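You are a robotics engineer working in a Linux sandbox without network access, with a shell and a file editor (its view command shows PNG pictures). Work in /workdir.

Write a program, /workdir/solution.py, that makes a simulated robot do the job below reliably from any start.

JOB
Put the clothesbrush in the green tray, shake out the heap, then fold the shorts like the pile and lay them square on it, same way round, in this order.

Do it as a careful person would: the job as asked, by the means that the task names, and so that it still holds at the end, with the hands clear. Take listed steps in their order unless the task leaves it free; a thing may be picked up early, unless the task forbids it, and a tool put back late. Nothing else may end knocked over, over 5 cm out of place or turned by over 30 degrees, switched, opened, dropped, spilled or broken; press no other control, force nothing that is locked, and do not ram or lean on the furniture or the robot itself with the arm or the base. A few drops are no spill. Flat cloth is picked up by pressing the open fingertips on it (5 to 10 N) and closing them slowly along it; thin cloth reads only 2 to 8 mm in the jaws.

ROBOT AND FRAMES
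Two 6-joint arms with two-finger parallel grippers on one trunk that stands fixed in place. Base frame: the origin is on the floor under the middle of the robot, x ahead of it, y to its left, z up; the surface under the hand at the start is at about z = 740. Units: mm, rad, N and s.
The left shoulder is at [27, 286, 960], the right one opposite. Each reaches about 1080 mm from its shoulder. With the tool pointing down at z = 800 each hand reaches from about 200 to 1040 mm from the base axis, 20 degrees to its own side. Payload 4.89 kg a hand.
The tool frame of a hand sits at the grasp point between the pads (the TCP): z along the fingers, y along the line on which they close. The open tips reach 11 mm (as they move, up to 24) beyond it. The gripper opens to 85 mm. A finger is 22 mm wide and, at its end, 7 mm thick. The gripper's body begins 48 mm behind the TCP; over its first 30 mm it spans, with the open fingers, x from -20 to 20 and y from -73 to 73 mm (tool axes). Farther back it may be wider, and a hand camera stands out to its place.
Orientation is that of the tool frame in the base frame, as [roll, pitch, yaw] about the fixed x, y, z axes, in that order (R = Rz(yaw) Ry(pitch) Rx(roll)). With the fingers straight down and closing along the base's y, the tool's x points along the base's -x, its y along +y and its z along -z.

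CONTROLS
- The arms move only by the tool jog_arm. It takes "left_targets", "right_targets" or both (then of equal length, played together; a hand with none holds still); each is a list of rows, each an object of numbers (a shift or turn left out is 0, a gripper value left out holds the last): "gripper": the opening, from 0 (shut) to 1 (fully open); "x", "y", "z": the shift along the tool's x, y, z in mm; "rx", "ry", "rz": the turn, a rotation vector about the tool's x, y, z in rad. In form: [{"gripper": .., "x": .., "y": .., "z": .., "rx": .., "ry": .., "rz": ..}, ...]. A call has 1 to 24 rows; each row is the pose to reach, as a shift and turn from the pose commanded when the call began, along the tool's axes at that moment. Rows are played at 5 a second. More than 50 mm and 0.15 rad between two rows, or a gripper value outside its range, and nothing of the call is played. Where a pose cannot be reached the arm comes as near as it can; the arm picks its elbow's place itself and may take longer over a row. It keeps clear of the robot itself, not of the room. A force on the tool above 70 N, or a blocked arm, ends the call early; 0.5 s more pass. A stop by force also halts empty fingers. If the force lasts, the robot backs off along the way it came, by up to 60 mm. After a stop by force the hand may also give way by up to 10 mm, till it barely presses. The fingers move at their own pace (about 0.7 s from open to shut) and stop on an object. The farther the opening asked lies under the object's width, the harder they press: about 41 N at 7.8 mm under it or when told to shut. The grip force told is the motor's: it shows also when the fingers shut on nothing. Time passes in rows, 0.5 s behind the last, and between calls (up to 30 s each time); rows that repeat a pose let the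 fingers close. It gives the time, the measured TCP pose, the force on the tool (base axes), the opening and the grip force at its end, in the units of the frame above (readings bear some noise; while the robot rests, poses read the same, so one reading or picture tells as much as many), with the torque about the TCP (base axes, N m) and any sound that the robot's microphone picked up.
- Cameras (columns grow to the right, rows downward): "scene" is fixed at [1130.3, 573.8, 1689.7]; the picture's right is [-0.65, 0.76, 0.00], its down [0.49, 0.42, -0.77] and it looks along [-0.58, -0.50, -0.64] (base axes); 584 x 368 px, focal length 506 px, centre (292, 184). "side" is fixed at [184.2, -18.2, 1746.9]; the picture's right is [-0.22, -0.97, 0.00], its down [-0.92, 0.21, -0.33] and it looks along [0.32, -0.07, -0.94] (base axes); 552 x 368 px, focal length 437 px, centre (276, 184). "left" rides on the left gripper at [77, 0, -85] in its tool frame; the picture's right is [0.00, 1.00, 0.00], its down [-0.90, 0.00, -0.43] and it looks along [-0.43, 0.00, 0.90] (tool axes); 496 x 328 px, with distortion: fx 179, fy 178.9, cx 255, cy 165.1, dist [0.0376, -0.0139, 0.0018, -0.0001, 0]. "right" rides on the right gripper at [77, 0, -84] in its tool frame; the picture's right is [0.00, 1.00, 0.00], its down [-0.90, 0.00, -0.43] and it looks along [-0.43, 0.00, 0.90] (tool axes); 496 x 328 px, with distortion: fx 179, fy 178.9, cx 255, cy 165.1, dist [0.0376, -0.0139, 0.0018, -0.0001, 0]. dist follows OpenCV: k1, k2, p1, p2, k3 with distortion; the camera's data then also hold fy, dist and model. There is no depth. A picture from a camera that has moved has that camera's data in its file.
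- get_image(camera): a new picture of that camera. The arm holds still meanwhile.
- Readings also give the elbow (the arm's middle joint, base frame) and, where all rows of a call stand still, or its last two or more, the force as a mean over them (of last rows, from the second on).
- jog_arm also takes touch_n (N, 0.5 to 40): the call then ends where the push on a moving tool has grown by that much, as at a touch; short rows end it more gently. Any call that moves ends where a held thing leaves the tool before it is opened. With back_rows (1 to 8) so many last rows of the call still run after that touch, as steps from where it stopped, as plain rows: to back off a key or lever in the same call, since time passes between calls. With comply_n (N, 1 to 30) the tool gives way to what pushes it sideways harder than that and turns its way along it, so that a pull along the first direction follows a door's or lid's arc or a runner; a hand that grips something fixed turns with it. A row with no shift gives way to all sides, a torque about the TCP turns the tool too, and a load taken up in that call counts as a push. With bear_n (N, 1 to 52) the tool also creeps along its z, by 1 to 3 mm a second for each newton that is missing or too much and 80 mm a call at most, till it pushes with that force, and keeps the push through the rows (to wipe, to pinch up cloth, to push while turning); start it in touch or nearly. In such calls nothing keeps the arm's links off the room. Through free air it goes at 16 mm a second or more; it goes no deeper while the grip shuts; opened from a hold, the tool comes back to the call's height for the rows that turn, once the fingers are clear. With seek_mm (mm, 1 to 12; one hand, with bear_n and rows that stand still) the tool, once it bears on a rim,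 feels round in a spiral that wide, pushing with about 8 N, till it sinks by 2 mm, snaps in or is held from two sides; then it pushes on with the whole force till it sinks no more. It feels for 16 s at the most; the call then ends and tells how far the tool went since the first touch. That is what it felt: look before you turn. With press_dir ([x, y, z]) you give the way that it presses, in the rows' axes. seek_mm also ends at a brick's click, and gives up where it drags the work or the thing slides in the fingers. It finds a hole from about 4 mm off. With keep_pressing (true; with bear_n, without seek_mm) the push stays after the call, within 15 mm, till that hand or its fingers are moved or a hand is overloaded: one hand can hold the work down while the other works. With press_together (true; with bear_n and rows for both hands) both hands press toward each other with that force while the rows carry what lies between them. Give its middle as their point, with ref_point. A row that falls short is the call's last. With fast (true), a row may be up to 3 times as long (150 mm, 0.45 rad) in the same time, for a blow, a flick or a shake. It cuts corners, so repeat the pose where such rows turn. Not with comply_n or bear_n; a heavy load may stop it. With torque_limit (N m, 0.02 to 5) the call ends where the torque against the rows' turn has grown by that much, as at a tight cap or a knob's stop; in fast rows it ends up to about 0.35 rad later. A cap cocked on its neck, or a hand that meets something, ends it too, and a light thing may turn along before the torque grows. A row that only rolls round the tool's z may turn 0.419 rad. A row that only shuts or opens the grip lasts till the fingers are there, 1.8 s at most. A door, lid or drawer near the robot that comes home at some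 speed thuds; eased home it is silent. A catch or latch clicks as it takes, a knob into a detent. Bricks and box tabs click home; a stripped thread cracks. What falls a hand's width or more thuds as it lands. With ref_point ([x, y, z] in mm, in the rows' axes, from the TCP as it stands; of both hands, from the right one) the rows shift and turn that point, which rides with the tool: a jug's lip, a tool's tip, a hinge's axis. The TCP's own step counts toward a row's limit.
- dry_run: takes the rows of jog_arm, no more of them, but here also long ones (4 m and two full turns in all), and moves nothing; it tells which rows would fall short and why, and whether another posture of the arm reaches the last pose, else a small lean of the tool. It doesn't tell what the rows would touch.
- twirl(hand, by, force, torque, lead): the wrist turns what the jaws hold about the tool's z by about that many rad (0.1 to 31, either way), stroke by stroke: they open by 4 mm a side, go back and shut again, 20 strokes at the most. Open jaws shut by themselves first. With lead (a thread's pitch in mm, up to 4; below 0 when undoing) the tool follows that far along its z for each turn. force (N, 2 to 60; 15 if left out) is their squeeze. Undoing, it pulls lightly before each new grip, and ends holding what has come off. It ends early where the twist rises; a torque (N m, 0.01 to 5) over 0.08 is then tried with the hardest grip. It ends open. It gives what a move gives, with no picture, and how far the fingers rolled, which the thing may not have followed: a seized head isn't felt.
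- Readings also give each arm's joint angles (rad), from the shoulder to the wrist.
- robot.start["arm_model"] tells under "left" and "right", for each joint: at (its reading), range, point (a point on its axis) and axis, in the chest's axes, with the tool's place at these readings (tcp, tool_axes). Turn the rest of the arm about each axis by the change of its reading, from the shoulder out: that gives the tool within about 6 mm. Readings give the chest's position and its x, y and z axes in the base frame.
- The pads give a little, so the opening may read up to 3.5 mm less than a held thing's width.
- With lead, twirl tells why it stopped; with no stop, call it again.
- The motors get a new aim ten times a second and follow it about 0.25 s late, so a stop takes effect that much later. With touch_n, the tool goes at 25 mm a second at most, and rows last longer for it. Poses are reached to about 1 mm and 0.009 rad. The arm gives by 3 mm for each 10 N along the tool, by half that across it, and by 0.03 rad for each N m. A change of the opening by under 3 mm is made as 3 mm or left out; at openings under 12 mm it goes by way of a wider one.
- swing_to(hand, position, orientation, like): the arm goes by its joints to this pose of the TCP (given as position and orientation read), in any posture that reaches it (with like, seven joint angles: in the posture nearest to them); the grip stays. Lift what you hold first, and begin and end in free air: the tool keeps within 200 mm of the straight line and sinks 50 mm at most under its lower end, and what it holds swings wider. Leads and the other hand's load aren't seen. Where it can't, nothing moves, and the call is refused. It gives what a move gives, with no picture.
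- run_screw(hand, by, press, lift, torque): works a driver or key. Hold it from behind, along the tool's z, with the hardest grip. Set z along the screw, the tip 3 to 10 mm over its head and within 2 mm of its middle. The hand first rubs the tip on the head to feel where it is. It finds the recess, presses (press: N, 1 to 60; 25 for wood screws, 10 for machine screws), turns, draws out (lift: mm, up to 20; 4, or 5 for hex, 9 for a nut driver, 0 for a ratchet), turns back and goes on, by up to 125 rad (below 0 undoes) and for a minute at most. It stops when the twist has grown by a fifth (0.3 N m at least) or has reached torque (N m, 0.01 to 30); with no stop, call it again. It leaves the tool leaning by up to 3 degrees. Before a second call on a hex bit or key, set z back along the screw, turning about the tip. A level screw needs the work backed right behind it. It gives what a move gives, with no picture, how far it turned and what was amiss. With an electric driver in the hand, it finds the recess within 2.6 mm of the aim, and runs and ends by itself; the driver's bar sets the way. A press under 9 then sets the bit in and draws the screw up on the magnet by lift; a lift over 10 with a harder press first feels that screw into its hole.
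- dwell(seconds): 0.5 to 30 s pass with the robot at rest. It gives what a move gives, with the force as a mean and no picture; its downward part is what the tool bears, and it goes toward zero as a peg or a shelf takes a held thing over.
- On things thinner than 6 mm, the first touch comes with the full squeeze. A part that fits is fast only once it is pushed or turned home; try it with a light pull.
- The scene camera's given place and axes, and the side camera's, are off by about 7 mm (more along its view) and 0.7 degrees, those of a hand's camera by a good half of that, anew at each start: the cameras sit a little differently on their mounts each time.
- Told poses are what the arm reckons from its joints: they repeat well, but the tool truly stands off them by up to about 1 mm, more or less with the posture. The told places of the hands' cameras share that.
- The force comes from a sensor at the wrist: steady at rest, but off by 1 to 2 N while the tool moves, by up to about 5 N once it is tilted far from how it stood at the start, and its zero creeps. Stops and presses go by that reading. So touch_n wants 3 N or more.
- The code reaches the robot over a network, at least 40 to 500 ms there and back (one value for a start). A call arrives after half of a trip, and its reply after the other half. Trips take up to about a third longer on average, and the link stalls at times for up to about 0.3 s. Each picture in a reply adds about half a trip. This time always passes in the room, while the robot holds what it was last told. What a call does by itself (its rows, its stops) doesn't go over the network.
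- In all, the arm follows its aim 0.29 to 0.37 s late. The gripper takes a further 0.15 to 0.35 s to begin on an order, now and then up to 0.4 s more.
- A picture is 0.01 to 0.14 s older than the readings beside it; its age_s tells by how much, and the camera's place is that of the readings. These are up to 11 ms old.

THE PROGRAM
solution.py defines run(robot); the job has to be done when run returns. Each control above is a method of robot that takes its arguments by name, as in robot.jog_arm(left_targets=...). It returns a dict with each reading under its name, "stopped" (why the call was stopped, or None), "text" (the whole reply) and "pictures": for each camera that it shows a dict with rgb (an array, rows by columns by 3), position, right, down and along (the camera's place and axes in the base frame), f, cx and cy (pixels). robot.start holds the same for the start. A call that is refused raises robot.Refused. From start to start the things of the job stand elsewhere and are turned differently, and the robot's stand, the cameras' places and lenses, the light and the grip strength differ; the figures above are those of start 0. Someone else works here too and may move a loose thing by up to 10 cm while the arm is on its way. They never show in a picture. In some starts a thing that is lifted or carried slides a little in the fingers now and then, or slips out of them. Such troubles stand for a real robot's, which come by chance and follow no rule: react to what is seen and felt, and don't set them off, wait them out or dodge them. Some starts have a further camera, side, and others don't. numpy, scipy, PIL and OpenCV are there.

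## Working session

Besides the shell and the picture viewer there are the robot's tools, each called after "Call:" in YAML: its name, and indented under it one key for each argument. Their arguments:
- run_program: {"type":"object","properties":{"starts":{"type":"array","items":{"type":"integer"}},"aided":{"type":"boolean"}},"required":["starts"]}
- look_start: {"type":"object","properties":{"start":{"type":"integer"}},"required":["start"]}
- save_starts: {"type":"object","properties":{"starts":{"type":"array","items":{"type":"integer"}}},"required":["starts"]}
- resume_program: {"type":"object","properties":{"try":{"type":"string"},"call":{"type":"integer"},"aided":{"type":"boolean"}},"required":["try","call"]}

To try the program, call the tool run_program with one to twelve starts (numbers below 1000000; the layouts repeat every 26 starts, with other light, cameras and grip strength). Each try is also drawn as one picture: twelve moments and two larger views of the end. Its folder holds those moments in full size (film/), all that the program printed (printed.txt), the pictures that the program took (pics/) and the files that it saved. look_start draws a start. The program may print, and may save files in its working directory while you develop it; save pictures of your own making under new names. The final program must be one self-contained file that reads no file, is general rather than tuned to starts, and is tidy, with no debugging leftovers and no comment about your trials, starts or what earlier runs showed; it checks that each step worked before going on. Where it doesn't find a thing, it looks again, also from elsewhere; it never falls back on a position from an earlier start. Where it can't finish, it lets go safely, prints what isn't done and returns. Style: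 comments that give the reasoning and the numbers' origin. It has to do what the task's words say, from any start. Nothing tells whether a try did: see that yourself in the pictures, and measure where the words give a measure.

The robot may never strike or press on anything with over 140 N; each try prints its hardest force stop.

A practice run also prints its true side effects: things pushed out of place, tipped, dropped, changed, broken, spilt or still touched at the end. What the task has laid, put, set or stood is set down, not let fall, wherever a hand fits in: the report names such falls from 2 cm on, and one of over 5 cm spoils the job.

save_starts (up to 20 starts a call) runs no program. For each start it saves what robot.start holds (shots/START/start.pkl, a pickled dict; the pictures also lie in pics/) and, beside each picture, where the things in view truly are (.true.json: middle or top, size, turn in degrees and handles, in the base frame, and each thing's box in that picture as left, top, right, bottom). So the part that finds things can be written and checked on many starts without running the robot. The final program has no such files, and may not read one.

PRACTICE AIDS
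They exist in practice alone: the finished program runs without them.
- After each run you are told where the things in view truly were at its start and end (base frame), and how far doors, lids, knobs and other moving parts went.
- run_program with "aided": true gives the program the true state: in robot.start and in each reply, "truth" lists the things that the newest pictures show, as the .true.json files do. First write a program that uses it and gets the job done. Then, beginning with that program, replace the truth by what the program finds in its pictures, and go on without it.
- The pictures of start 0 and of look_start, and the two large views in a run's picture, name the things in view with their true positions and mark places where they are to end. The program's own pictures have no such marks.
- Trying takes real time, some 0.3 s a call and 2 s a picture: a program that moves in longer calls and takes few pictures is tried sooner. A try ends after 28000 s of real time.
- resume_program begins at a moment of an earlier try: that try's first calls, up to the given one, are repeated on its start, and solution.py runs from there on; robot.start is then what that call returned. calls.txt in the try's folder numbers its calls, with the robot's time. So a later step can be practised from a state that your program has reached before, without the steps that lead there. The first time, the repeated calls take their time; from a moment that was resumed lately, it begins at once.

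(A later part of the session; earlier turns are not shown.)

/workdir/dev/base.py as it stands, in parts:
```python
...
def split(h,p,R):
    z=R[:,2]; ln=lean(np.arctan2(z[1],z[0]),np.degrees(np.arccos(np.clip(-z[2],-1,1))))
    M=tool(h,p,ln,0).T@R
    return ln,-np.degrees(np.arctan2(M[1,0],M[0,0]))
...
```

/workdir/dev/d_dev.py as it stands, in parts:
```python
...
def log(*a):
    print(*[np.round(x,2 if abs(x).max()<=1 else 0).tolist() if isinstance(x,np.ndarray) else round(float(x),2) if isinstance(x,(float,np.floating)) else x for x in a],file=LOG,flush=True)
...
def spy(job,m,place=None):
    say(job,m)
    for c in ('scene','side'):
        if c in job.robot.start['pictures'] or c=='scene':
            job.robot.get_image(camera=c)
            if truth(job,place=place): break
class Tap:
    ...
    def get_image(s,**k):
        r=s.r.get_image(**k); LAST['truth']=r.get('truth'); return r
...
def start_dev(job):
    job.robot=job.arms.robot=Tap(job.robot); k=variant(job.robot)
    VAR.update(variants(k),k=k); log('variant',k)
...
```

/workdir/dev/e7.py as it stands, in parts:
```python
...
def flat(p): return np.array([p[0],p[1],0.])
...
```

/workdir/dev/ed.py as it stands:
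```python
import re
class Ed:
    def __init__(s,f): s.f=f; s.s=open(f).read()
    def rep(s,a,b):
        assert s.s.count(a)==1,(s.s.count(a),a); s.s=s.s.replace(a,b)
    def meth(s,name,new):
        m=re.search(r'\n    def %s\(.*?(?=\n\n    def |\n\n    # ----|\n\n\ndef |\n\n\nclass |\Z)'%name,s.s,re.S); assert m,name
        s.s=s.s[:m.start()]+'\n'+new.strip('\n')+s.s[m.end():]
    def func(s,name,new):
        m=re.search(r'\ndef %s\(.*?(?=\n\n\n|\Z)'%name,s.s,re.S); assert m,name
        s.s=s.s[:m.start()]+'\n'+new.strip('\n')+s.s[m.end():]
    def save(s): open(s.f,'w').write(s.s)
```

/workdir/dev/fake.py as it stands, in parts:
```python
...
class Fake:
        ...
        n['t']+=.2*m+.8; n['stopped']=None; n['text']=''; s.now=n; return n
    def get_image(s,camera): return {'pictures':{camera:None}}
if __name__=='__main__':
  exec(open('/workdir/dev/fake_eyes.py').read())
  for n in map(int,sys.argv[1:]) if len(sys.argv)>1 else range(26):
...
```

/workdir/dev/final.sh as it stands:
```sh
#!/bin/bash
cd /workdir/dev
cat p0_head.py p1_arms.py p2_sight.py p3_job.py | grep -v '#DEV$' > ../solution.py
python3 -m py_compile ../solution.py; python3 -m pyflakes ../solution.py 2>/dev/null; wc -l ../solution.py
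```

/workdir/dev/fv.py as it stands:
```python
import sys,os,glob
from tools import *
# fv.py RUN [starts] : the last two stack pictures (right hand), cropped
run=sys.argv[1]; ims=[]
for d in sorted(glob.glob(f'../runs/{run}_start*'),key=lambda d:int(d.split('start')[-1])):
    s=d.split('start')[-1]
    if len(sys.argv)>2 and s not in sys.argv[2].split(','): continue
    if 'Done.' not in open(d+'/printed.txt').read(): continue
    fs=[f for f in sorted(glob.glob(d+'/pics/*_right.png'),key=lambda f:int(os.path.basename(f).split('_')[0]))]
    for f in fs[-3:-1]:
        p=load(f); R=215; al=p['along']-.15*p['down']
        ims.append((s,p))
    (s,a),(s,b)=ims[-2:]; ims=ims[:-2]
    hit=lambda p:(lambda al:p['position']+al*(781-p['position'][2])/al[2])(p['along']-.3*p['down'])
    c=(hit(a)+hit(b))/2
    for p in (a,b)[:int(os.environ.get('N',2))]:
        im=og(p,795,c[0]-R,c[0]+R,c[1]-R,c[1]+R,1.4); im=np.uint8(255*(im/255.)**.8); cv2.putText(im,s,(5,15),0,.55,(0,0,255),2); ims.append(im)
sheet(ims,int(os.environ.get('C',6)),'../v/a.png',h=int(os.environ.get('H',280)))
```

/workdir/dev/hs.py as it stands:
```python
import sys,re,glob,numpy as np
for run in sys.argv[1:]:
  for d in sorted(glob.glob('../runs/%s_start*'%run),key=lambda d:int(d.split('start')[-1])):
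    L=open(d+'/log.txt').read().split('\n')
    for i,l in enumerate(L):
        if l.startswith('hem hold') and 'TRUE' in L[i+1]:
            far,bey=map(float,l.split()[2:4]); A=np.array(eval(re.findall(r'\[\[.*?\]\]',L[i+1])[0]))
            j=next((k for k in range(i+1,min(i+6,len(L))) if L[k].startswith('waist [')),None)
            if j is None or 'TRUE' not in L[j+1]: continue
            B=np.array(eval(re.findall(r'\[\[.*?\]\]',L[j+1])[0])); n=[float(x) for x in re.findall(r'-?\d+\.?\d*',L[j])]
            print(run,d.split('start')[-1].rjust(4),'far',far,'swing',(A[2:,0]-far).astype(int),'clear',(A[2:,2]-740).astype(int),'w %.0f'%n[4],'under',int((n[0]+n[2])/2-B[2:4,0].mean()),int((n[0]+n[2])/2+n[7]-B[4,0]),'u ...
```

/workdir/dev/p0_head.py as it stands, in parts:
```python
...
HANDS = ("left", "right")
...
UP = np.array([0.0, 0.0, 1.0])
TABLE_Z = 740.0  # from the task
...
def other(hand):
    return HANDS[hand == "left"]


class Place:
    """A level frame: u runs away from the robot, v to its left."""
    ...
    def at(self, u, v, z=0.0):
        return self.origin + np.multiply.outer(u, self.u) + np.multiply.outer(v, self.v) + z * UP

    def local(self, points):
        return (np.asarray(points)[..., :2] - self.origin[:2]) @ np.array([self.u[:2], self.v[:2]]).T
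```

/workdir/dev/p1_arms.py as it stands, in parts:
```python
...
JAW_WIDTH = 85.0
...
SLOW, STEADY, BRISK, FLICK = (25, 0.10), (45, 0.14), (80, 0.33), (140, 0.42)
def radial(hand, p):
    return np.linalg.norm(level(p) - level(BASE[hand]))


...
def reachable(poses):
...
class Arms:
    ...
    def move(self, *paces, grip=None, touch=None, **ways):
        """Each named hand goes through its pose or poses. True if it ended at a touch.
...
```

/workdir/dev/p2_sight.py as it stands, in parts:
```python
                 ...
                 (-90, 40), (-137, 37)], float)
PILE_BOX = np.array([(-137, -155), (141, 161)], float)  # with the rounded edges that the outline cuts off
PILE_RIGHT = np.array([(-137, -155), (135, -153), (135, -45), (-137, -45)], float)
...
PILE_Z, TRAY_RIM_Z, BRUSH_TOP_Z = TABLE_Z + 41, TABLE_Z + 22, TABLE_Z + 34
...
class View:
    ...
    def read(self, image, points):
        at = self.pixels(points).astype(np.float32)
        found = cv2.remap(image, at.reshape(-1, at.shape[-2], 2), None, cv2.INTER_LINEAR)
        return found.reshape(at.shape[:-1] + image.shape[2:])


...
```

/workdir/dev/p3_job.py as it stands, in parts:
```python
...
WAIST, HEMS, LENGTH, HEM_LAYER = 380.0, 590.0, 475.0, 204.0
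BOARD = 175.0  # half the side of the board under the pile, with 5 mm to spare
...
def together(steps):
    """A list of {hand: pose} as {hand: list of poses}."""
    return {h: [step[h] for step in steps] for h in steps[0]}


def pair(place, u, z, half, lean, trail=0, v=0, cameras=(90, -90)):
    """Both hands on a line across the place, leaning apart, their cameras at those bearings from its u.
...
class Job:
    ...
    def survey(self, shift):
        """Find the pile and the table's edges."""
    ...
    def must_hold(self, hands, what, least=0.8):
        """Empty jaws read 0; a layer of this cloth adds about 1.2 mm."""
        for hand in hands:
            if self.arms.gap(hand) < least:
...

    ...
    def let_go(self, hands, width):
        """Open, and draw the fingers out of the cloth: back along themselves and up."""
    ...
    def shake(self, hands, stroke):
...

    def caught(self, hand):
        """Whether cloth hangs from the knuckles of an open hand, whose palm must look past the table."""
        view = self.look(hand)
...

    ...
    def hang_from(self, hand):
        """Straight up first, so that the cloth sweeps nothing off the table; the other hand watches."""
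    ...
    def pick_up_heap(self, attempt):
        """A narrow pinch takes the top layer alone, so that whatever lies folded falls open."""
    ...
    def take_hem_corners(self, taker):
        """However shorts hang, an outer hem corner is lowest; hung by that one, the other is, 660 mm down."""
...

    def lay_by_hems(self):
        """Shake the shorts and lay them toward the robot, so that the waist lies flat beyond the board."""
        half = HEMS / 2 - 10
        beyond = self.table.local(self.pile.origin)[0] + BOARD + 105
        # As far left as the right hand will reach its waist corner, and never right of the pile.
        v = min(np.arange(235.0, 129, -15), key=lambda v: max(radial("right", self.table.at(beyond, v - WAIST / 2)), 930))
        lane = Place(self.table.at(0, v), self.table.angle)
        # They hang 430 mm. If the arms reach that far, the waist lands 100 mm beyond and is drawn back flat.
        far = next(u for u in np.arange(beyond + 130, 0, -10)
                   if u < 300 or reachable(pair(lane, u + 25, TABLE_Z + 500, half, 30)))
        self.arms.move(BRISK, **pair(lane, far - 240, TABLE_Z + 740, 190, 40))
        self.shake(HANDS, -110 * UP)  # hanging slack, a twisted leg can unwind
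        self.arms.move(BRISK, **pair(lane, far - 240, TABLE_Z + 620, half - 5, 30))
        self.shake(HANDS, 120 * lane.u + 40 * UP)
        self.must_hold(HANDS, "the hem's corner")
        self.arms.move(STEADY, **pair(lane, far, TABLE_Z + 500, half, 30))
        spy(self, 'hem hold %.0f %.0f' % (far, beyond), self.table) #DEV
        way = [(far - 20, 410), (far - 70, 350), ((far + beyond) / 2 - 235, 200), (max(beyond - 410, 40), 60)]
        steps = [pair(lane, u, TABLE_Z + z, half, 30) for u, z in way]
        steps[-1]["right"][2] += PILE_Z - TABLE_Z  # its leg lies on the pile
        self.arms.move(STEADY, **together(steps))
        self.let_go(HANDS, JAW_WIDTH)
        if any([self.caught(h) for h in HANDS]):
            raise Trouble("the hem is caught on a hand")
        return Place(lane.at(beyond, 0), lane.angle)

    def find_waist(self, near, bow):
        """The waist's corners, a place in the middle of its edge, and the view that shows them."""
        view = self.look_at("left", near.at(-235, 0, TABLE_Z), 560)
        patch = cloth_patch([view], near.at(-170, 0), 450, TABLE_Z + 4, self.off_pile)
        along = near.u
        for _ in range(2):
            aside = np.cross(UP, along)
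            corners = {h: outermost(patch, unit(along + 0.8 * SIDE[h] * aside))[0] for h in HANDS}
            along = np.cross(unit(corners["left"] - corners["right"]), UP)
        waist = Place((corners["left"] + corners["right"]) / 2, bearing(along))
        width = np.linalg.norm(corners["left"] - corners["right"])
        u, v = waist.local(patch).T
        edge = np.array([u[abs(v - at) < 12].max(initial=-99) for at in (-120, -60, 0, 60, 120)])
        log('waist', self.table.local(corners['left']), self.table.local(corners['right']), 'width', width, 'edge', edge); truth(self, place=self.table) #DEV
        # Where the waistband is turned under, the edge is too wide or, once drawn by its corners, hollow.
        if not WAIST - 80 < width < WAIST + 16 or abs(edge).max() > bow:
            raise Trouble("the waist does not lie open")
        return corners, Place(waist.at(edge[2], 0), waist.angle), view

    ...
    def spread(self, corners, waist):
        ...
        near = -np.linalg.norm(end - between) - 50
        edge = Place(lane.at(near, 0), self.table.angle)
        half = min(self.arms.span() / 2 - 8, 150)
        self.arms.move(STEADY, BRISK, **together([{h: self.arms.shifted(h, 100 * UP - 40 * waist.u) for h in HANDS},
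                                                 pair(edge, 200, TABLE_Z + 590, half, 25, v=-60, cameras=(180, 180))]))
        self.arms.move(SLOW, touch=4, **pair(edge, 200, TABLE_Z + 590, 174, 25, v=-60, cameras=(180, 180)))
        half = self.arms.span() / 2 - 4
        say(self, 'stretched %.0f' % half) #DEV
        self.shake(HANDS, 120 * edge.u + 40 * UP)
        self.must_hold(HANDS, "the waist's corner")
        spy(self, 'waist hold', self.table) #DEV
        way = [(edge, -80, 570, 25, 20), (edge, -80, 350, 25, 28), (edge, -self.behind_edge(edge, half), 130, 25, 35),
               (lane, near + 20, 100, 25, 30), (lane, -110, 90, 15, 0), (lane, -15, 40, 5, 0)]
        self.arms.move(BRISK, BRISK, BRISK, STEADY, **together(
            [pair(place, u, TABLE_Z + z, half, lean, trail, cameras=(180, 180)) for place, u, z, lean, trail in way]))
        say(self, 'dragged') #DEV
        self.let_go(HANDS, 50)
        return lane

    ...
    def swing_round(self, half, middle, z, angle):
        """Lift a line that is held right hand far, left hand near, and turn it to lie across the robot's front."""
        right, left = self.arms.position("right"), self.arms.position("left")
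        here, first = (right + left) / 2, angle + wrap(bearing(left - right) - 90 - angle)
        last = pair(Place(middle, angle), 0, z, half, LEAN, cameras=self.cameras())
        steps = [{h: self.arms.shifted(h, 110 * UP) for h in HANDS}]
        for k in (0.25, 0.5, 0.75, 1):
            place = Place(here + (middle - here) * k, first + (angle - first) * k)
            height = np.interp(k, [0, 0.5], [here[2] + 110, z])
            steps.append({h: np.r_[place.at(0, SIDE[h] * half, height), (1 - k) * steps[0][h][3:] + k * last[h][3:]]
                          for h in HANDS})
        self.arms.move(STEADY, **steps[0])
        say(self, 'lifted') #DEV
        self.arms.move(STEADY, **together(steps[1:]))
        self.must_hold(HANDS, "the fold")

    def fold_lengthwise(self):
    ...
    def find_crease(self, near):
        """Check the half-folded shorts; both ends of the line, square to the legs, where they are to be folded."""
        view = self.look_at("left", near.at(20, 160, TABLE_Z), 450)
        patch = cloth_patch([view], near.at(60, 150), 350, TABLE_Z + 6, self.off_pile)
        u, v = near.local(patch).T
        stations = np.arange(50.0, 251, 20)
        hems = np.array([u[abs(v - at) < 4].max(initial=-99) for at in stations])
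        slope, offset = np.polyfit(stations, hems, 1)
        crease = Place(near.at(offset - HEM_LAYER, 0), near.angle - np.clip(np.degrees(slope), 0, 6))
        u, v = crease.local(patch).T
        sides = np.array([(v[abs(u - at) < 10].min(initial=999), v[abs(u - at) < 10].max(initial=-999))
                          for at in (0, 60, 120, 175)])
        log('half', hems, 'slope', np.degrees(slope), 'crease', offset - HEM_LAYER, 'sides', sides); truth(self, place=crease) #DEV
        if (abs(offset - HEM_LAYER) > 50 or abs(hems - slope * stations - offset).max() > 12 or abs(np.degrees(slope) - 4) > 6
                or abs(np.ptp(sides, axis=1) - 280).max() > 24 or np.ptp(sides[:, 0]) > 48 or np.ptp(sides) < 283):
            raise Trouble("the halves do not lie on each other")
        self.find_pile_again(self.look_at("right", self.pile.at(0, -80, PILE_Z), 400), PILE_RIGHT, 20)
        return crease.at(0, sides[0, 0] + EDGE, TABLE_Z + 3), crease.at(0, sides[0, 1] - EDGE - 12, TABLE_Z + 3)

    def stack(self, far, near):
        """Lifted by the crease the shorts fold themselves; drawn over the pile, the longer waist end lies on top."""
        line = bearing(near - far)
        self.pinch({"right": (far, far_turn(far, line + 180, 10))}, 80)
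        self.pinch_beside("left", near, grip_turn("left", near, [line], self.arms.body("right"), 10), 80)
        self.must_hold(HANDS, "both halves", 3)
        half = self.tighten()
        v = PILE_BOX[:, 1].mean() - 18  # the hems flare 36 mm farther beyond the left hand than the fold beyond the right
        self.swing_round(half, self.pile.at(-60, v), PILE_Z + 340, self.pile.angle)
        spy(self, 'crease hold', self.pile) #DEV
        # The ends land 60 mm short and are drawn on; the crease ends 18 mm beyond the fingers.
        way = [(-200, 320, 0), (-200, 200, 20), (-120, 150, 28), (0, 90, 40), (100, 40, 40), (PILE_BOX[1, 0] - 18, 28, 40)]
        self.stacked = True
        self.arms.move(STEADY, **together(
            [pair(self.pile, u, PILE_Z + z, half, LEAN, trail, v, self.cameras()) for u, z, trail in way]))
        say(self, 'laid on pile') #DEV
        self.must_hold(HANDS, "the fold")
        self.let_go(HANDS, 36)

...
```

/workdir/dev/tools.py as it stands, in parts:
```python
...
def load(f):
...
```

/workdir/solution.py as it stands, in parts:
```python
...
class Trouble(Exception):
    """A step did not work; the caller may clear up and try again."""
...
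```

View /workdir/v/a.png

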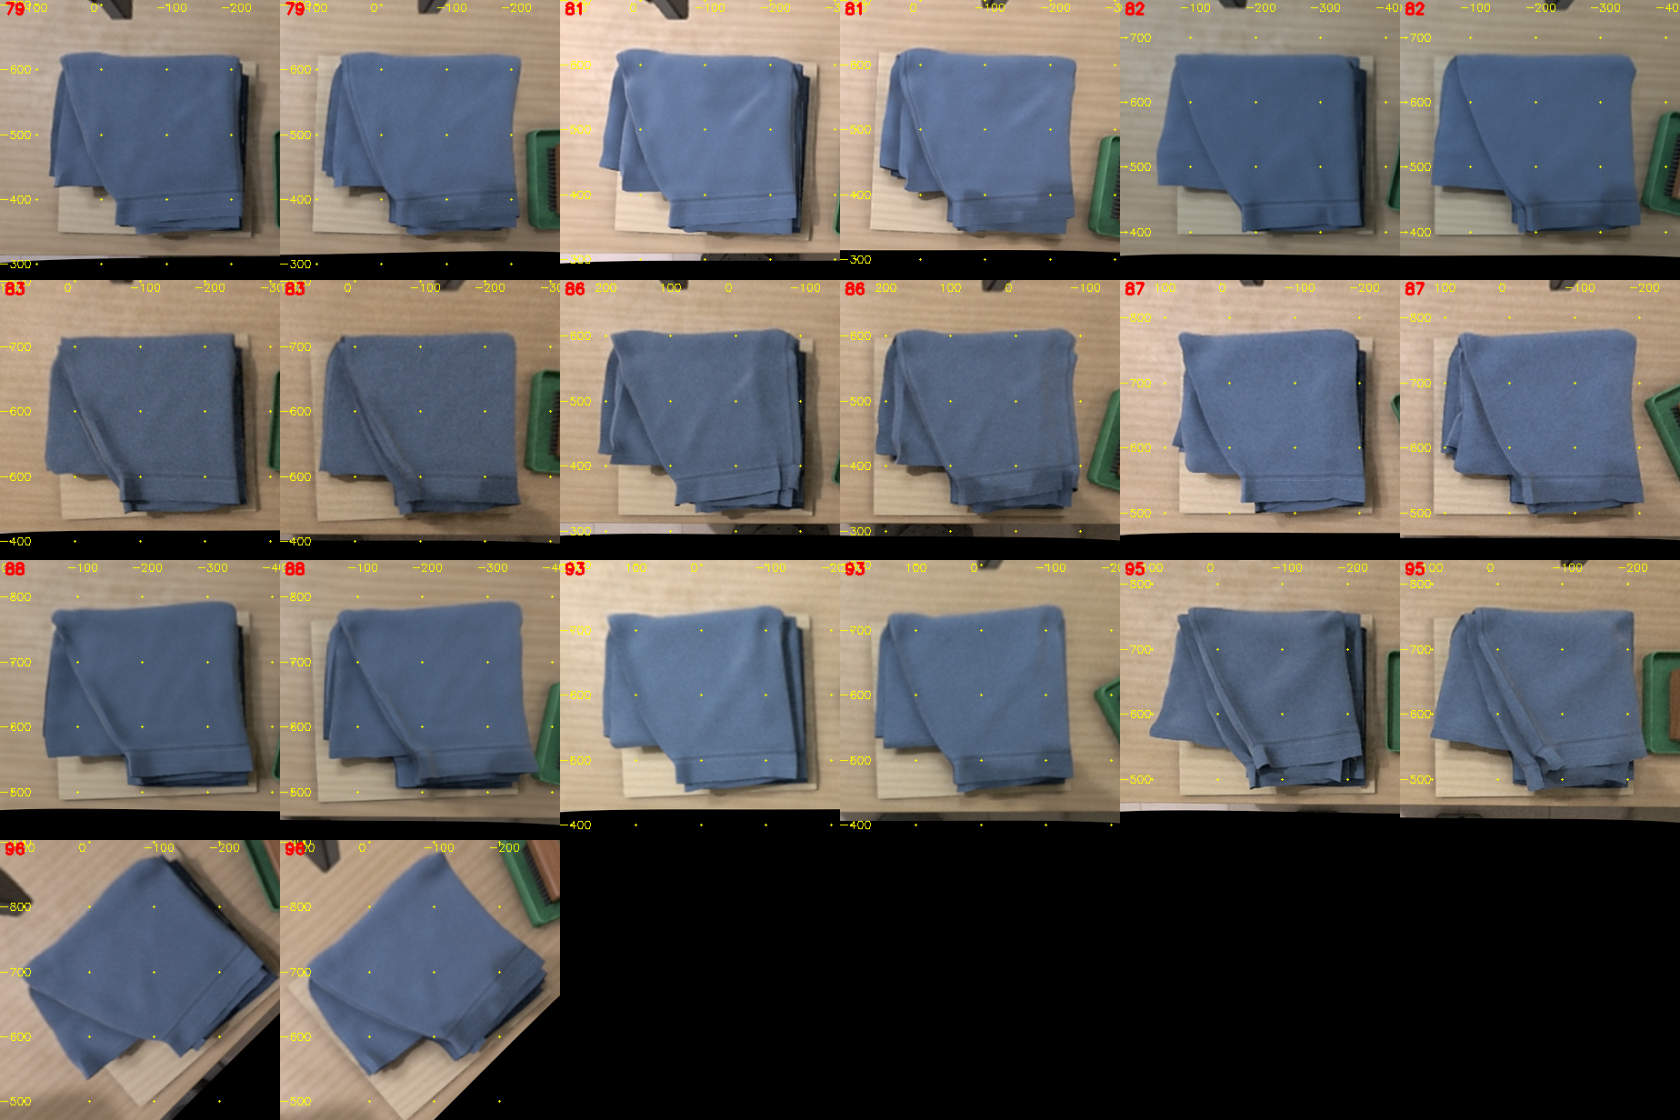

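```bash
cd /workdir/dev; ls ../shots/4/pics; python3 -c "
import json,glob
f=sorted(glob.glob('../shots/4/pics/*scene*.true.json'))[0]
T=json.load(open(f))
for t in (T if isinstance(T,list) else T['things']):
    if 'shorts' in t['name']: print(t)
"; ls ../runs/044_start79/pics | tail -8; for r in 043 044; do for d in ../runs/${r}_start*; do grep -q Done. $d/printed.txt && echo ${d##*start} $(grep '^half' $d/log.txt | tail -1 | sed -e 's/\.0\b//g' -e 's/.*slope/slope/' -e 's/,//g'); done; done; python3 fin.py 043 | grep END | cut -c1-100
```

```text
000_left.json
000_left.png
000_left.true.json
000_right.json
000_right.png
000_right.true.json
000_scene.json
000_scene.png
000_scene.true.json
000_side.json
000_side.png
000_side.true.json
{'name': 'blue work shorts', 'centre': [600.0, 239.0, 742.0], 'corners': [[850.0, 310.0, 742.0], [386.0, 391.0, 691.0], [353.0, 222.0, 744.0], [805.0, 23.0, 742.0]], 'top_z': 752.0, 'own_corners': [[805.0, 23.0, 742.0], [808.0, 33.0, 748.0], [354.0, 226.0, 751.0], [353.0, 222.0, 744.0]], 'lies_open': 0.5, 'neck': [386.0, 391.0, 691.0], 'box': [390, 176, 584, 350]}
{'name': 'folded blue shorts', 'centre': [549.0, -209.0, 773.0], 'size': [317.0, 278.0, 16.0], 'yaw': 91.0, 'tilt': 0, 'foot_top_z': [765.0, 781.0], 'box': [148, 192, 318, 289]}
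{'name': 'folded blue shorts', 'centre': [556.0, -207.0, 757.0], 'size': [317.0, 278.0, 16.0], 'yaw': 89.0, 'tilt': 0, 'foot_top_z': [746.0, 767.0], 'box': [143, 234, 310, 291]}
150_right.json
150_right.png
153_right.json
153_right.png
154_scene.json
154_scene.png
156_right.json
156_right.png
52 slope 3.56 crease 1.51 sides [[-11 261] [11 283] [12 290] [15 292]]
54 slope 4.53 crease -3.49 sides [[-4 265] [15 284] [20 292] [21 299]]
58 slope 4.65 crease -7.07 sides [[-17 246] [-3 270] [2 278] [7 283]]
64 slope 3.13 crease -7.18 sides [[-13 264] [5 285] [11 297] [11 299]]
65 slope 3.95 crease -6.85 sides [[-16 241] [-0 262] [6 275] [7 278]]
66 slope 4.74 crease 2.26 sides [[0 265] [9 284] [14 292] [18 298]]
68 slope 2.75 crease -2.1 sides [[-4 258] [13 279] [16 288] [16 290]]
72 slope 5.85 crease -7.48 sides [[-4 259] [4 277] [13 290] [20 298]]
73 slope 2.42 crease 3.94 sides [[-8 266] [4 281] [13 293] [16 299]]
74 slope 4.5 crease -4.24 sides [[-5 261] [6 281] [11 289] [12 290]]
75 slope 4.38 crease 12.17 sides [[-19 255] [-6 275] [1 282] [5 289]]
79 slope 5.09 crease -9.82 sides [[-7 259] [4 276] [8 283] [16 287]]
81 slope 3.27 crease -0.75 sides [[-4 270] [5 288] [8 295] [11 297]]
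82 slope 3.52 crease 20.7 sides [[-14 258] [5 280] [7 287] [9 290]]
83 slope 3.24 crease 5.06 sides [[-11 258] [8 279] [15 292] [21 301]]
86 slope 2.71 crease 6.47 sides [[-5 266] [-1 288] [2 294] [5 291]]
87 slope 1.18 crease 2.02 sides [[-13 257] [-6 267] [-2 278] [6 285]]
88 slope 4.54 crease 0.59 sides [[-6 255] [12 273] [21 284] [25 292]]
93 slope 0.46 crease 18.61 sides [[-13 257] [-4 269] [-3 282] [0 285]]
95 slope 4.84 crease -21.44 sides [[0 258] [12 279] [12 294] [14 292]]
96 slope 2.43 crease 12.4 sides [[-17 249] [-8 267] [-1 276] [1 280]]
52 true over [  8   3 -17 -22] size [ -9 -20] seen [6, 7, -8, -9] top 817 neck [-137. -156.] END Non
54 true over [  3   6 -12 -18] size [ -9 -12] seen [0, 3, -6, -7] top 812 neck [-142. -159.] END Non
58 true over [-6  5 -2 -6] size [-7  0] seen [-3, 11, 5, -11] top 818 neck [-110. -159.] END None t=
64 true over [  0 -22 -15   3] size [-15 -19] seen [0, 1, -5, 9] top 812 neck [-139. -127.] END None
65 true over [-7 -4 -3 -2] size [-10  -6] seen [-3, 1, -2, -1] top 817 neck [-116. -155.] END None t
66 true over [ 5 -1 -3 -4] size [ 2 -5] seen [1, 1, -3, -5] top 818 neck [-131. -153.] END None t=26
68 true over [-4  0  2 -8] size [-2 -8] seen [-3, 1, 5, -9] top 820 neck [-135. -142.] END None t=30
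72 true over [  6  -1  -4 -16] size [  2 -18] seen [3, 9, -3, -11] top 815 neck [-128. -149.] END No
73 true over [  3 -13 -17   2] size [-14 -11] seen [0, 3, -12, -3] top 818 neck [-142. -137.] END No
74 true over [ 10   3 -14  -5] size [-3 -3] seen [0, 7, -8, -7] top 813 neck [-130. -161.] END None 
75 true over [  1 -14  -9   0] size [ -8 -14] seen [-1, 1, 2, -7] top 820 neck [-128. -137.] END Non
```

```bash
cd /workdir/dev
cat > d_lay.py <<'P'

def run(robot):
    import random, traceback
    job=Job(robot); start_dev(job); self=job
    job.survey(0)
    for attempt in range(3):
        try:
            holder = self.holder() if attempt else None
            if holder: self.hang_from(holder)
            taker = other(holder or self.pick_up_heap(attempt))
            self.take_hem_corners(taker); break
        except Trouble as t: log('TROUBLE',t)
    else: return
    half = HEMS / 2 - 10
    beyond = self.table.local(self.pile.origin)[0] + BOARD + 105
    v = min(np.arange(235.0, 129, -15), key=lambda v: max(radial("right", self.table.at(beyond, v - WAIST / 2)), 930))
    lane = Place(self.table.at(0, v), self.table.angle)
    far0 = next(u for u in np.arange(beyond + 130, 0, -10) if u < 300 or reachable(pair(lane, u + 25, TABLE_Z + 500, half, 30)))
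    P=lambda u,z: pair(lane,u,TABLE_Z+z,half,30)
    try:
      for n in range(15):
        kind='ABC'[n%3]
        far=far0 if kind=='A' else min(far0,beyond+(30 if kind=='B' else 80))
        if n: self.arms.move(BRISK, **together([P(200,330),P(far-240,620)]))
        else:
            self.arms.move(BRISK, **pair(lane, far - 240, TABLE_Z + 740, 190, 40))
            self.shake(HANDS, -110 * UP)
            self.arms.move(BRISK, **pair(lane, far - 240, TABLE_Z + 620, half - 5, 30))
        self.shake(HANDS, 120 * lane.u + 40 * UP)
        self.must_hold(HANDS, "the hem's corner")
        end=(max(beyond - 410, 40), 60)
        if kind=='A':
            self.arms.move(STEADY, **P(far,500))
            way=[(far - 20, 410), (far - 70, 350), ((far + beyond) / 2 - 235, 200), end]; paces=[STEADY]
        elif kind=='B':
            self.arms.move(STEADY, **P(far-210,560)); self.arms.now=self.robot.dwell(seconds=2.5)
            way=[(far,500),(far-90,370),(beyond-220,200),end]; paces=[BRISK,BRISK,STEADY]
        else:
            self.arms.now=self.robot.dwell(seconds=2.5)
            way=[(far,500),(far-90,370),(beyond-200,200),end]; paces=[BRISK,BRISK,STEADY]
        steps=[P(*w) for w in way]; steps[-1]["right"][2] += PILE_Z - TABLE_Z
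        t0=self.arms.now['t']
        self.arms.move(*paces, **together(steps))
        log('LAY',kind,'far',far,'beyond',beyond,'took',self.arms.now['t']-t0)
        spy(self,'laid',self.table)
    except Exception: log(traceback.format_exc())
P
(cat p0_head.py p1_arms.py p2_sight.py p3_job.py d_dev.py d_lay.py; echo "def variants(k): return {}"; echo "def variant(r): return 0") > ../solution.py; python3 -m py_compile ../solution.py; sed -i 's/^    exec(open/    exec(open/' fake.py; python3 - <<'P'
s=open('fake.py').read()
if 'def dwell' not in s:
    s=s.replace("    def get_image(s,camera)","    def dwell(s,seconds): return s.now\n    def get_image(s,camera)"); open('fake.py','w').write(s)
P
V=LAY timeout 300 python3 fake.py 7 | head -30 | cut -c1-250
```

```text
   LAY ('A', 'far')
   LAY ('B', 'far')
   LAY ('C', 'far')
   LAY ('A', 'far')
   LAY ('B', 'far')
   LAY ('C', 'far')
   LAY ('A', 'far')
   LAY ('B', 'far')
   LAY ('C', 'far')
   LAY ('A', 'far')
   LAY ('B', 'far')
   LAY ('C', 'far')
   LAY ('A', 'far')
   LAY ('B', 'far')
   LAY ('C', 'far')
7 t=216 room=77 [array([ 725.,   -8., 1664.]), array([ 528.,   63., 1251.])] [] 
```

```bash
cd /workdir/dev; sed -i 's/^    job.survey(0)/    keep_trying(job.tidy_brush, 4)/' d_lay.py; (cat p0_head.py p1_arms.py p2_sight.py p3_job.py d_dev.py d_lay.py; echo "def variants(k): return {}"; echo "def variant(r): return 0") > ../solution.py; python3 -m py_compile ../solution.py
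```

```text
(no output)
```

Call:
run_program:
  starts: [85,193,72,96]
  aided: true

```text
start 85: the program ran to its end; ended at 334 s after 138 calls; force stops 0; side effects: work shorts is still touched; picture: runs/045_start85/film.png
truly, at the start (base frame, mm): clothesbrush middle [857.0, 26.0, 757.0], turned 89.0 degrees; brush tray top [609.0, -279.0, 744.0], turned 86.0 degrees; blue work shorts middle [709.0, 361.0, 773.0], its own corners (two of the hem, then the upper outer ends) [[700.0, 308.0, 741.0], [817.0, 313.0, 741.0], [831.0, 422.0, 743.0], [682.0, 449.0, 743.0]], the middle of its top edge [787.0, 377.0, 741.0], 18% lying open; green tray middle [609.0, -279.0, 751.0], turned 86.0 degrees; folded blue shorts middle [648.0, 12.0, 773.0], turned 90.0 degrees; folded blue shorts middle [656.0, 13.0, 757.0], turned 87.0 degrees; plywood board middle [644.0, 6.0, 744.0], turned 89.0 degrees
truly, at the end (base frame, mm): clothesbrush middle [608.0, -279.0, 761.0], turned -4.0 degrees; brush tray top [609.0, -279.0, 744.0], turned 86.0 degrees; blue work shorts middle [721.0, 152.0, 764.0], its own corners (two of the hem, then the upper outer ends) [[527.0, -152.0, 810.0], [516.0, 433.0, 776.0], [926.0, 351.0, 747.0], [937.0, -28.0, 753.0]], the middle of its top edge [944.0, 162.0, 742.0], 68% lying open; green tray middle [609.0, -279.0, 751.0], turned 86.0 degrees; folded blue shorts middle [656.0, 13.0, 757.0], turned 87.0 degrees; folded blue shorts middle [648.0, 12.0, 773.0], turned 90.0 degrees; plywood board middle [644.0, 6.0, 744.0], turned 89.0 degrees

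start 193: the program ran to its end; ended at 294 s after 139 calls; force stops 0; side effects: work shorts is still touched; picture: runs/045_start193/film.png
truly, at the start (base frame, mm): clothesbrush middle [780.0, -10.0, 757.0], turned 115.0 degrees; brush tray top [517.0, -404.0, 744.0], turned 76.0 degrees; blue work shorts middle [594.0, 352.0, 743.0], its own corners (two of the hem, then the upper outer ends) [[866.0, 230.0, 742.0], [864.0, 240.0, 748.0], [371.0, 246.0, 751.0], [372.0, 242.0, 745.0]], the middle of its top edge [328.0, 436.0, 741.0], 50% lying open; folded blue shorts middle [545.0, -103.0, 773.0], turned 95.0 degrees; folded blue shorts middle [552.0, -104.0, 757.0], turned 92.0 degrees; plywood board middle [542.0, -108.0, 744.0], turned 94.0 degrees; green tray middle [517.0, -404.0, 751.0], turned 76.0 degrees
truly, at the end (base frame, mm): clothesbrush middle [519.0, -407.0, 761.0], turned 166.0 degrees; brush tray top [517.0, -404.0, 744.0], turned 76.0 degrees; blue work shorts middle [607.0, 141.0, 765.0], its own corners (two of the hem, then the upper outer ends) [[421.0, -178.0, 833.0], [428.0, 460.0, 772.0], [825.0, 335.0, 753.0], [831.0, -48.0, 744.0]], the middle of its top edge [833.0, 145.0, 757.0], 74% lying open; folded blue shorts middle [545.0, -103.0, 773.0], turned 95.0 degrees; folded blue shorts middle [552.0, -104.0, 757.0], turned 92.0 degrees; plywood board middle [542.0, -108.0, 744.0], turned 94.0 degrees; green tray middle [517.0, -404.0, 751.0], turned 76.0 degrees; blue job board middle [513.0, -155.0, 485.0], turned 90.0 degrees

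start 72: the program ran to its end; ended at 292 s after 135 calls; force stops 0; side effects: work shorts is still touched; picture: runs/045_start72/film.png
truly, at the start (base frame, mm): clothesbrush middle [858.0, -106.0, 757.0], turned 95.0 degrees; brush tray top [638.0, -457.0, 744.0], turned 127.0 degrees; blue work shorts middle [709.0, 211.0, 773.0], its own corners (two of the hem, then the upper outer ends) [[700.0, 158.0, 741.0], [817.0, 163.0, 741.0], [831.0, 272.0, 743.0], [682.0, 299.0, 743.0]], the middle of its top edge [787.0, 227.0, 741.0], 18% lying open; folded blue shorts middle [641.0, -118.0, 773.0], turned 89.0 degrees; folded blue shorts middle [650.0, -118.0, 757.0], turned 87.0 degrees; plywood board middle [637.0, -123.0, 744.0], turned 88.0 degrees; green tray middle [638.0, -457.0, 751.0], turned 127.0 degrees
truly, at the end (base frame, mm): clothesbrush middle [635.0, -457.0, 761.0], turned 37.0 degrees; brush tray top [638.0, -457.0, 744.0], turned 127.0 degrees; blue work shorts middle [686.0, 141.0, 764.0], its own corners (two of the hem, then the upper outer ends) [[510.0, -184.0, 810.0], [494.0, 438.0, 814.0], [865.0, 366.0, 750.0], [933.0, -5.0, 756.0]], the middle of its top edge [903.0, 182.0, 742.0], 71% lying open; folded blue shorts middle [641.0, -118.0, 773.0], turned 89.0 degrees; folded blue shorts middle [649.0, -118.0, 757.0], turned 87.0 degrees; plywood board middle [637.0, -123.0, 744.0], turned 88.0 degrees; green tray middle [638.0, -457.0, 751.0], turned 127.0 degrees

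start 96: the program ran to its end; ended at 283 s after 135 calls; force stops 0; side effects: work shorts is still touched; picture: runs/045_start96/film.png
truly, at the start (base frame, mm): clothesbrush middle [836.0, 109.0, 757.0], turned 124.0 degrees; brush tray top [898.0, -299.0, 744.0], turned 113.0 degrees; blue work shorts middle [531.0, 209.0, 773.0], its own corners (two of the hem, then the upper outer ends) [[550.0, 259.0, 742.0], [464.0, 185.0, 741.0], [468.0, 196.0, 769.0], [481.0, 248.0, 742.0]], the middle of its top edge [474.0, 136.0, 788.0], 21% lying open; folded blue shorts middle [695.0, -79.0, 773.0], turned 132.0 degrees; folded blue shorts middle [703.0, -75.0, 757.0], turned 130.0 degrees; plywood board middle [695.0, -86.0, 744.0], turned 131.0 degrees
truly, at the end (base frame, mm): clothesbrush middle [898.0, -299.0, 761.0], turned -157.0 degrees; brush tray top [898.0, -299.0, 744.0], turned 113.0 degrees; blue work shorts middle [569.0, 131.0, 762.0], its own corners (two of the hem, then the upper outer ends) [[207.0, 216.0, 773.0], [657.0, -228.0, 820.0], [857.0, 171.0, 749.0], [560.0, 410.0, 757.0]], the middle of its top edge [709.0, 299.0, 742.0], 71% lying open; folded blue shorts middle [695.0, -81.0, 773.0], turned 132.0 degrees; folded blue shorts middle [702.0, -75.0, 757.0], turned 130.0 degrees; plywood board middle [695.0, -86.0, 744.0], turned 131.0 degrees; green tray middle [898.0, -299.0, 751.0], turned 113.0 degrees
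```

```bash
cd /workdir/dev; cat > ls2.py <<'P'
import sys,re,glob,numpy as np
for d in sorted(glob.glob('../runs/%s_start*'%sys.argv[1]),key=lambda d:int(d.split('start')[-1])):
    L=open(d+'/log.txt').read().split('\n'); R={}
    for i,l in enumerate(L):
        if l.startswith('LAY'):
            w=l.split(); j=next(k for k in range(i,i+5) if 'TRUE' in L[k]); A,X=[np.array(eval(x)) for x in re.findall(r'\[\[.*?\]\]',L[j])]
            X=X[np.argsort(-X[:,0])[:2]]; X=X[np.argsort(X[:,1])]; C=A[2:4][np.argsort(A[2:4,1])]
            R.setdefault(w[1],[]).append('%s/%d u%d'%((X[:,0]-C[:,0]).astype(int),C[:,0].mean()-A[4,0],C[:,0].mean()-float(w[5])))
            took=w[-1]; R.setdefault(w[1]+'t',took)
    for k in R:
        if len(k)==1: print(d.split('start')[-1],k,R[k+'t'],'  '.join(R[k]))
P
python3 ls2.py 045
```

```text
72 A 4.3 [2 0]/-3 u-16  [2 0]/-5 u-12  [1 0]/-4 u-10  [1 0]/-4 u-13  [1 0]/-4 u-12
72 B 4.1 [2 0]/-5 u-10  [2 0]/-3 u-17  [1 0]/-3 u-11  [1 0]/-4 u-13  [1 0]/-3 u-12
72 C 4.5 [1 0]/-4 u-10  [2 0]/-4 u-11  [2 0]/-4 u-12  [1 0]/-3 u-13  [2 0]/-4 u-12
85 A 4.3 [-1  0]/-13 u-5  [0 0]/-12 u-6  [44 40]/-21 u-95  [-2  0]/-14 u7  [44 40]/-19 u-95
85 B 4.4 [-1  0]/-13 u-6  [1 0]/-13 u0  [0 0]/-13 u5  [-1  0]/-11 u4  [0 0]/-13 u5
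85 C 4.6 [-1  0]/-13 u-3  [0 0]/-13 u2  [0 0]/-12 u4  [0 0]/-11 u5  [-1  0]/-13 u6
96 A 3.7 [0 3]/-5 u-25  [0 2]/-4 u-20  [0 0]/1 u-69  [0 0]/-4 u-34  [0 3]/0 u-45
96 B 4.1 [0 0]/-2 u-34  [0 0]/-5 u-26  [0 0]/-5 u-20  [0 0]/-5 u-11  [0 0]/-6 u-8
96 C 4.2 [0 0]/-2 u-25  [0 0]/-3 u-23  [0 0]/-3 u-18  [0 0]/-5 u-15  [0 0]/-6 u-4
193 A 4.7 [0 0]/-3 u2  [0 0]/-6 u7  [0 0]/-6 u6  [0 0]/-5 u6  [0 0]/-5 u6
193 B 5.1 [0 0]/-7 u6  [0 0]/-6 u5  [0 0]/-6 u4  [0 0]/-6 u6  [0 0]/-4 u5
193 C 4.4 [0 0]/-7 u6  [0 0]/-6 u6  [0 0]/-6 u4  [0 0]/-5 u4  [0 0]/-5 u2
```

```bash
cd /workdir/dev; grep -A3 -B1 scene ../runs/044_start79/calls.txt | cut -c1-80 | head -24; python3 - <<'P'
from ed import *
e=Ed('p3_job.py')
e.meth('lay_by_hems','''
    def lay_by_hems(self):
        """Shake the shorts and lay them toward the robot, so that the waist lies flat beyond the board."""
        half = HEMS / 2 - 10
        beyond = self.table.local(self.pile.origin)[0] + BOARD + 105
        # As far left as the right hand will reach its waist corner, and never right of the pile.
        v = min(np.arange(235.0, 129, -15),
                key=lambda v: max(radial("right", self.table.at(beyond, v - WAIST / 2)), 930))
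        lane = Place(self.table.at(0, v), self.table.angle)
        far = next(u for u in np.arange(beyond + 80, 0, -10)
                   if u < 300 or reachable(pair(lane, u + 25, TABLE_Z + 500, half, 30)))
        self.arms.move(BRISK, **pair(lane, far - 240, TABLE_Z + 740, 190, 40))
        self.shake(HANDS, -110 * UP)  # hanging slack, a twisted leg can unwind
        self.arms.move(BRISK, **pair(lane, far - 240, TABLE_Z + 620, half - 5, 30))
        self.shake(HANDS, 120 * lane.u + 40 * UP)
        self.arms.rest(2.5)
        self.must_hold(HANDS, "the hem's corner")
        # They hang 430 mm and swing once in 1.1 s. Flung out from rest, the waist is beyond the hands
        # when it lands 0.4 s after they turn back, so it cannot fold under. Then it is drawn flat.
        way = [(far, 500), (far - 90, 370), (beyond - 200, 200), (max(beyond - 410, 40), 60)]
        steps = [pair(lane, u, TABLE_Z + z, half, 30) for u, z in way]
        steps[-1]["right"][2] += PILE_Z - TABLE_Z  # its leg lies on the pile
        spy(self, 'hem hold %.0f %.0f' % (far, beyond), self.table) #DEV
        self.arms.move(BRISK, BRISK, STEADY, **together(steps))
        self.let_go(HANDS, JAW_WIDTH)
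        if any([self.caught(h) for h in HANDS]):
            raise Trouble("the hem is caught on a hand")
        return Place(lane.at(beyond, 0), lane.angle)
''')
e.rep("WAIST + 16","WAIST + 12")
e.rep('''        self.shake(HANDS, 120 * edge.u + 40 * UP)
''','''        self.shake(HANDS, 120 * edge.u + 40 * UP)
        self.arms.rest(1)
''')
e.rep('''        self.arms.move(STEADY, **together(steps[1:]))
''','''        self.arms.move(STEADY, **together(steps[1:]))
        self.arms.rest(1)
''')
e.rep('''        crease = Place(near.at(offset - HEM_LAYER, 0), near.angle - np.clip(np.degrees(slope), 0, 6))
''','''        # Joining the legs has turned them inward; a degree more than the hems' slant gives 8 mm of that back.
        crease = Place(near.at(offset - HEM_LAYER, 0), near.angle - np.clip(np.degrees(slope) + 1, 2, 6))
''')
e.rep('''        v = PILE_BOX[:, 1].mean() - 18  # the hems flare 36 mm farther beyond the left hand than the fold beyond the right
''','''        v = -18  # the hems flare 36 mm farther beyond the left hand than the fold does beyond the right
''')
e.rep("the crease ends 18 mm beyond","the crease ends 14 mm beyond")
e.rep("PILE_BOX[1, 0] - 18","PILE_BOX[1, 0] - 14")
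e.save()
e=Ed('p2_sight.py')
e.rep("PILE_BOX = np.array([(-137, -155), (141, 161)], float)","PILE_BOX = np.array([(-136, -157), (141, 157)], float)")
e.save()
e=Ed('p1_arms.py')
e.s+='''
    def rest(self, seconds):
        """Stand still while hanging cloth stops swinging."""
        self.now = self.robot.dwell(seconds=seconds)
'''
e.save()
P
./final.sh; awk 'length>120' ../solution.py | wc -l; awk 'length>120 {print NR": "length}' ../solution.py | tr '\n' ' '
```

```text
1273 ../solution.py
14
676: 128 690: 126 697: 130 759: 131 769: 121 809: 121 917: 141 923: 129 958: 135 965: 127 1051: 122 1159: 126 1181: 126 1197: 123 
```

```bash
cd /workdir/dev; python3 -m pyflakes --version; awk 'length>120 {print NR": "$0}' ../solution.py; head -30 ../runs/044_start79/calls.txt | cut -c1-100; grep -n "get_image" ../runs/044_start79/calls.txt | grep -n -i scene | head
```

```text
676:         pile, score = find([view], "cloth", outline, PILE_Z - 3, self.pile.origin, 120, self.pile.angle + np.arange(-36, 37, 6))
690:                          **{h: [pose_from(h, p + (z + slack) * UP, rot) for z in (110, 33)] for h, (p, rot) in grips.items()})
697:         rows = [dict(zip(("x", "y", "z", "gripper"), map(float, (*(k * axes @ shift), (first + k * (last - first)) / JAW_WIDTH))))
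759:                 self.arms.move(STEADY, **{h: self.arms.shifted(h, 60 * ways[h] + 60 * unit(level(BASE[h] - self.arms.position(h))))
769:         (top, bottom), (left, right) = np.int32(c["f"] * np.array([[0.5, 0.66], [-0.45, 0.45]]) + [[c["cy"]], [c["cx"]]])
809:         way = [np.r_[spot[:2], TABLE_Z + z, lean * ahead, 0] for z, lean in ((720, 70), (560, 60), (400, 50), (110, 30))]
917:         self.pinch({"left": (point, grip_turn("left", point, across(bearing(way), 90), self.arms.body("right")))}, 40 + 14 * self.misses, 40)
923:         self.arms.move(BRISK, left=[np.r_[level(middle, 1300), 40 * ahead, -80], np.r_[self.strip(300, 1560), 80 * ahead, -130]])
958:             self.arms.move(BRISK, STEADY, **{hand: [pose_from(hand, point - d * toward(way), tool_down(way + 180, min(tilt, steepest)))
965:             self.arms.move(STEADY, BRISK, **{hand: [self.arms.shifted(hand, -100 * toward(way)), watch(hand, 0, tip[2], 330)]})
1051:         self.pinch({h: (points[h], grip_turn(h, points[h], waist.angle + np.r_[180, 170, 190, 160, 200])) for h in HANDS},
1159:         way = [(-70, 380, 15), (-min(70, self.behind_edge(lane, half)), 140, 35), (30, 115, 35), (220, 95, 40), (315, 58, 40)]
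1181:         if (abs(offset - HEM_LAYER) > 50 or abs(hems - slope * stations - offset).max() > 12 or abs(np.degrees(slope) - 4) > 6
1197:         way = [(-200, 320, 0), (-200, 200, 20), (-120, 150, 28), (0, 90, 40), (100, 40, 40), (PILE_BOX[1, 0] - 14, 28, 40)]
1 2.1 s jog_arm
2 2.5 s get_image
3 3.4 s get_image
4 8.4 s jog_arm
5 8.9 s get_image
6 11.9 s jog_arm
7 12.6 s get_image
8 14.3 s jog_arm
9 17.7 s jog_arm
10 19.8 s jog_arm
11 25.1 s jog_arm
12 25.6 s get_image
13 28.8 s jog_arm
14 30.6 s jog_arm
15 32.4 s jog_arm
16 34.1 s jog_arm
17 34.6 s get_image
18 37.3 s jog_arm
19 37.8 s get_image
20 41.2 s jog_arm
21 48.3 s jog_arm
22 50.3 s jog_arm
23 53.5 s jog_arm
24 56.2 s jog_arm
25 56.8 s get_image
26 60.5 s jog_arm
27 63.8 s jog_arm
28 64.3 s get_image
29 66.4 s jog_arm
30 66.9 s get_image
python3.13: No module named pyflakes
```

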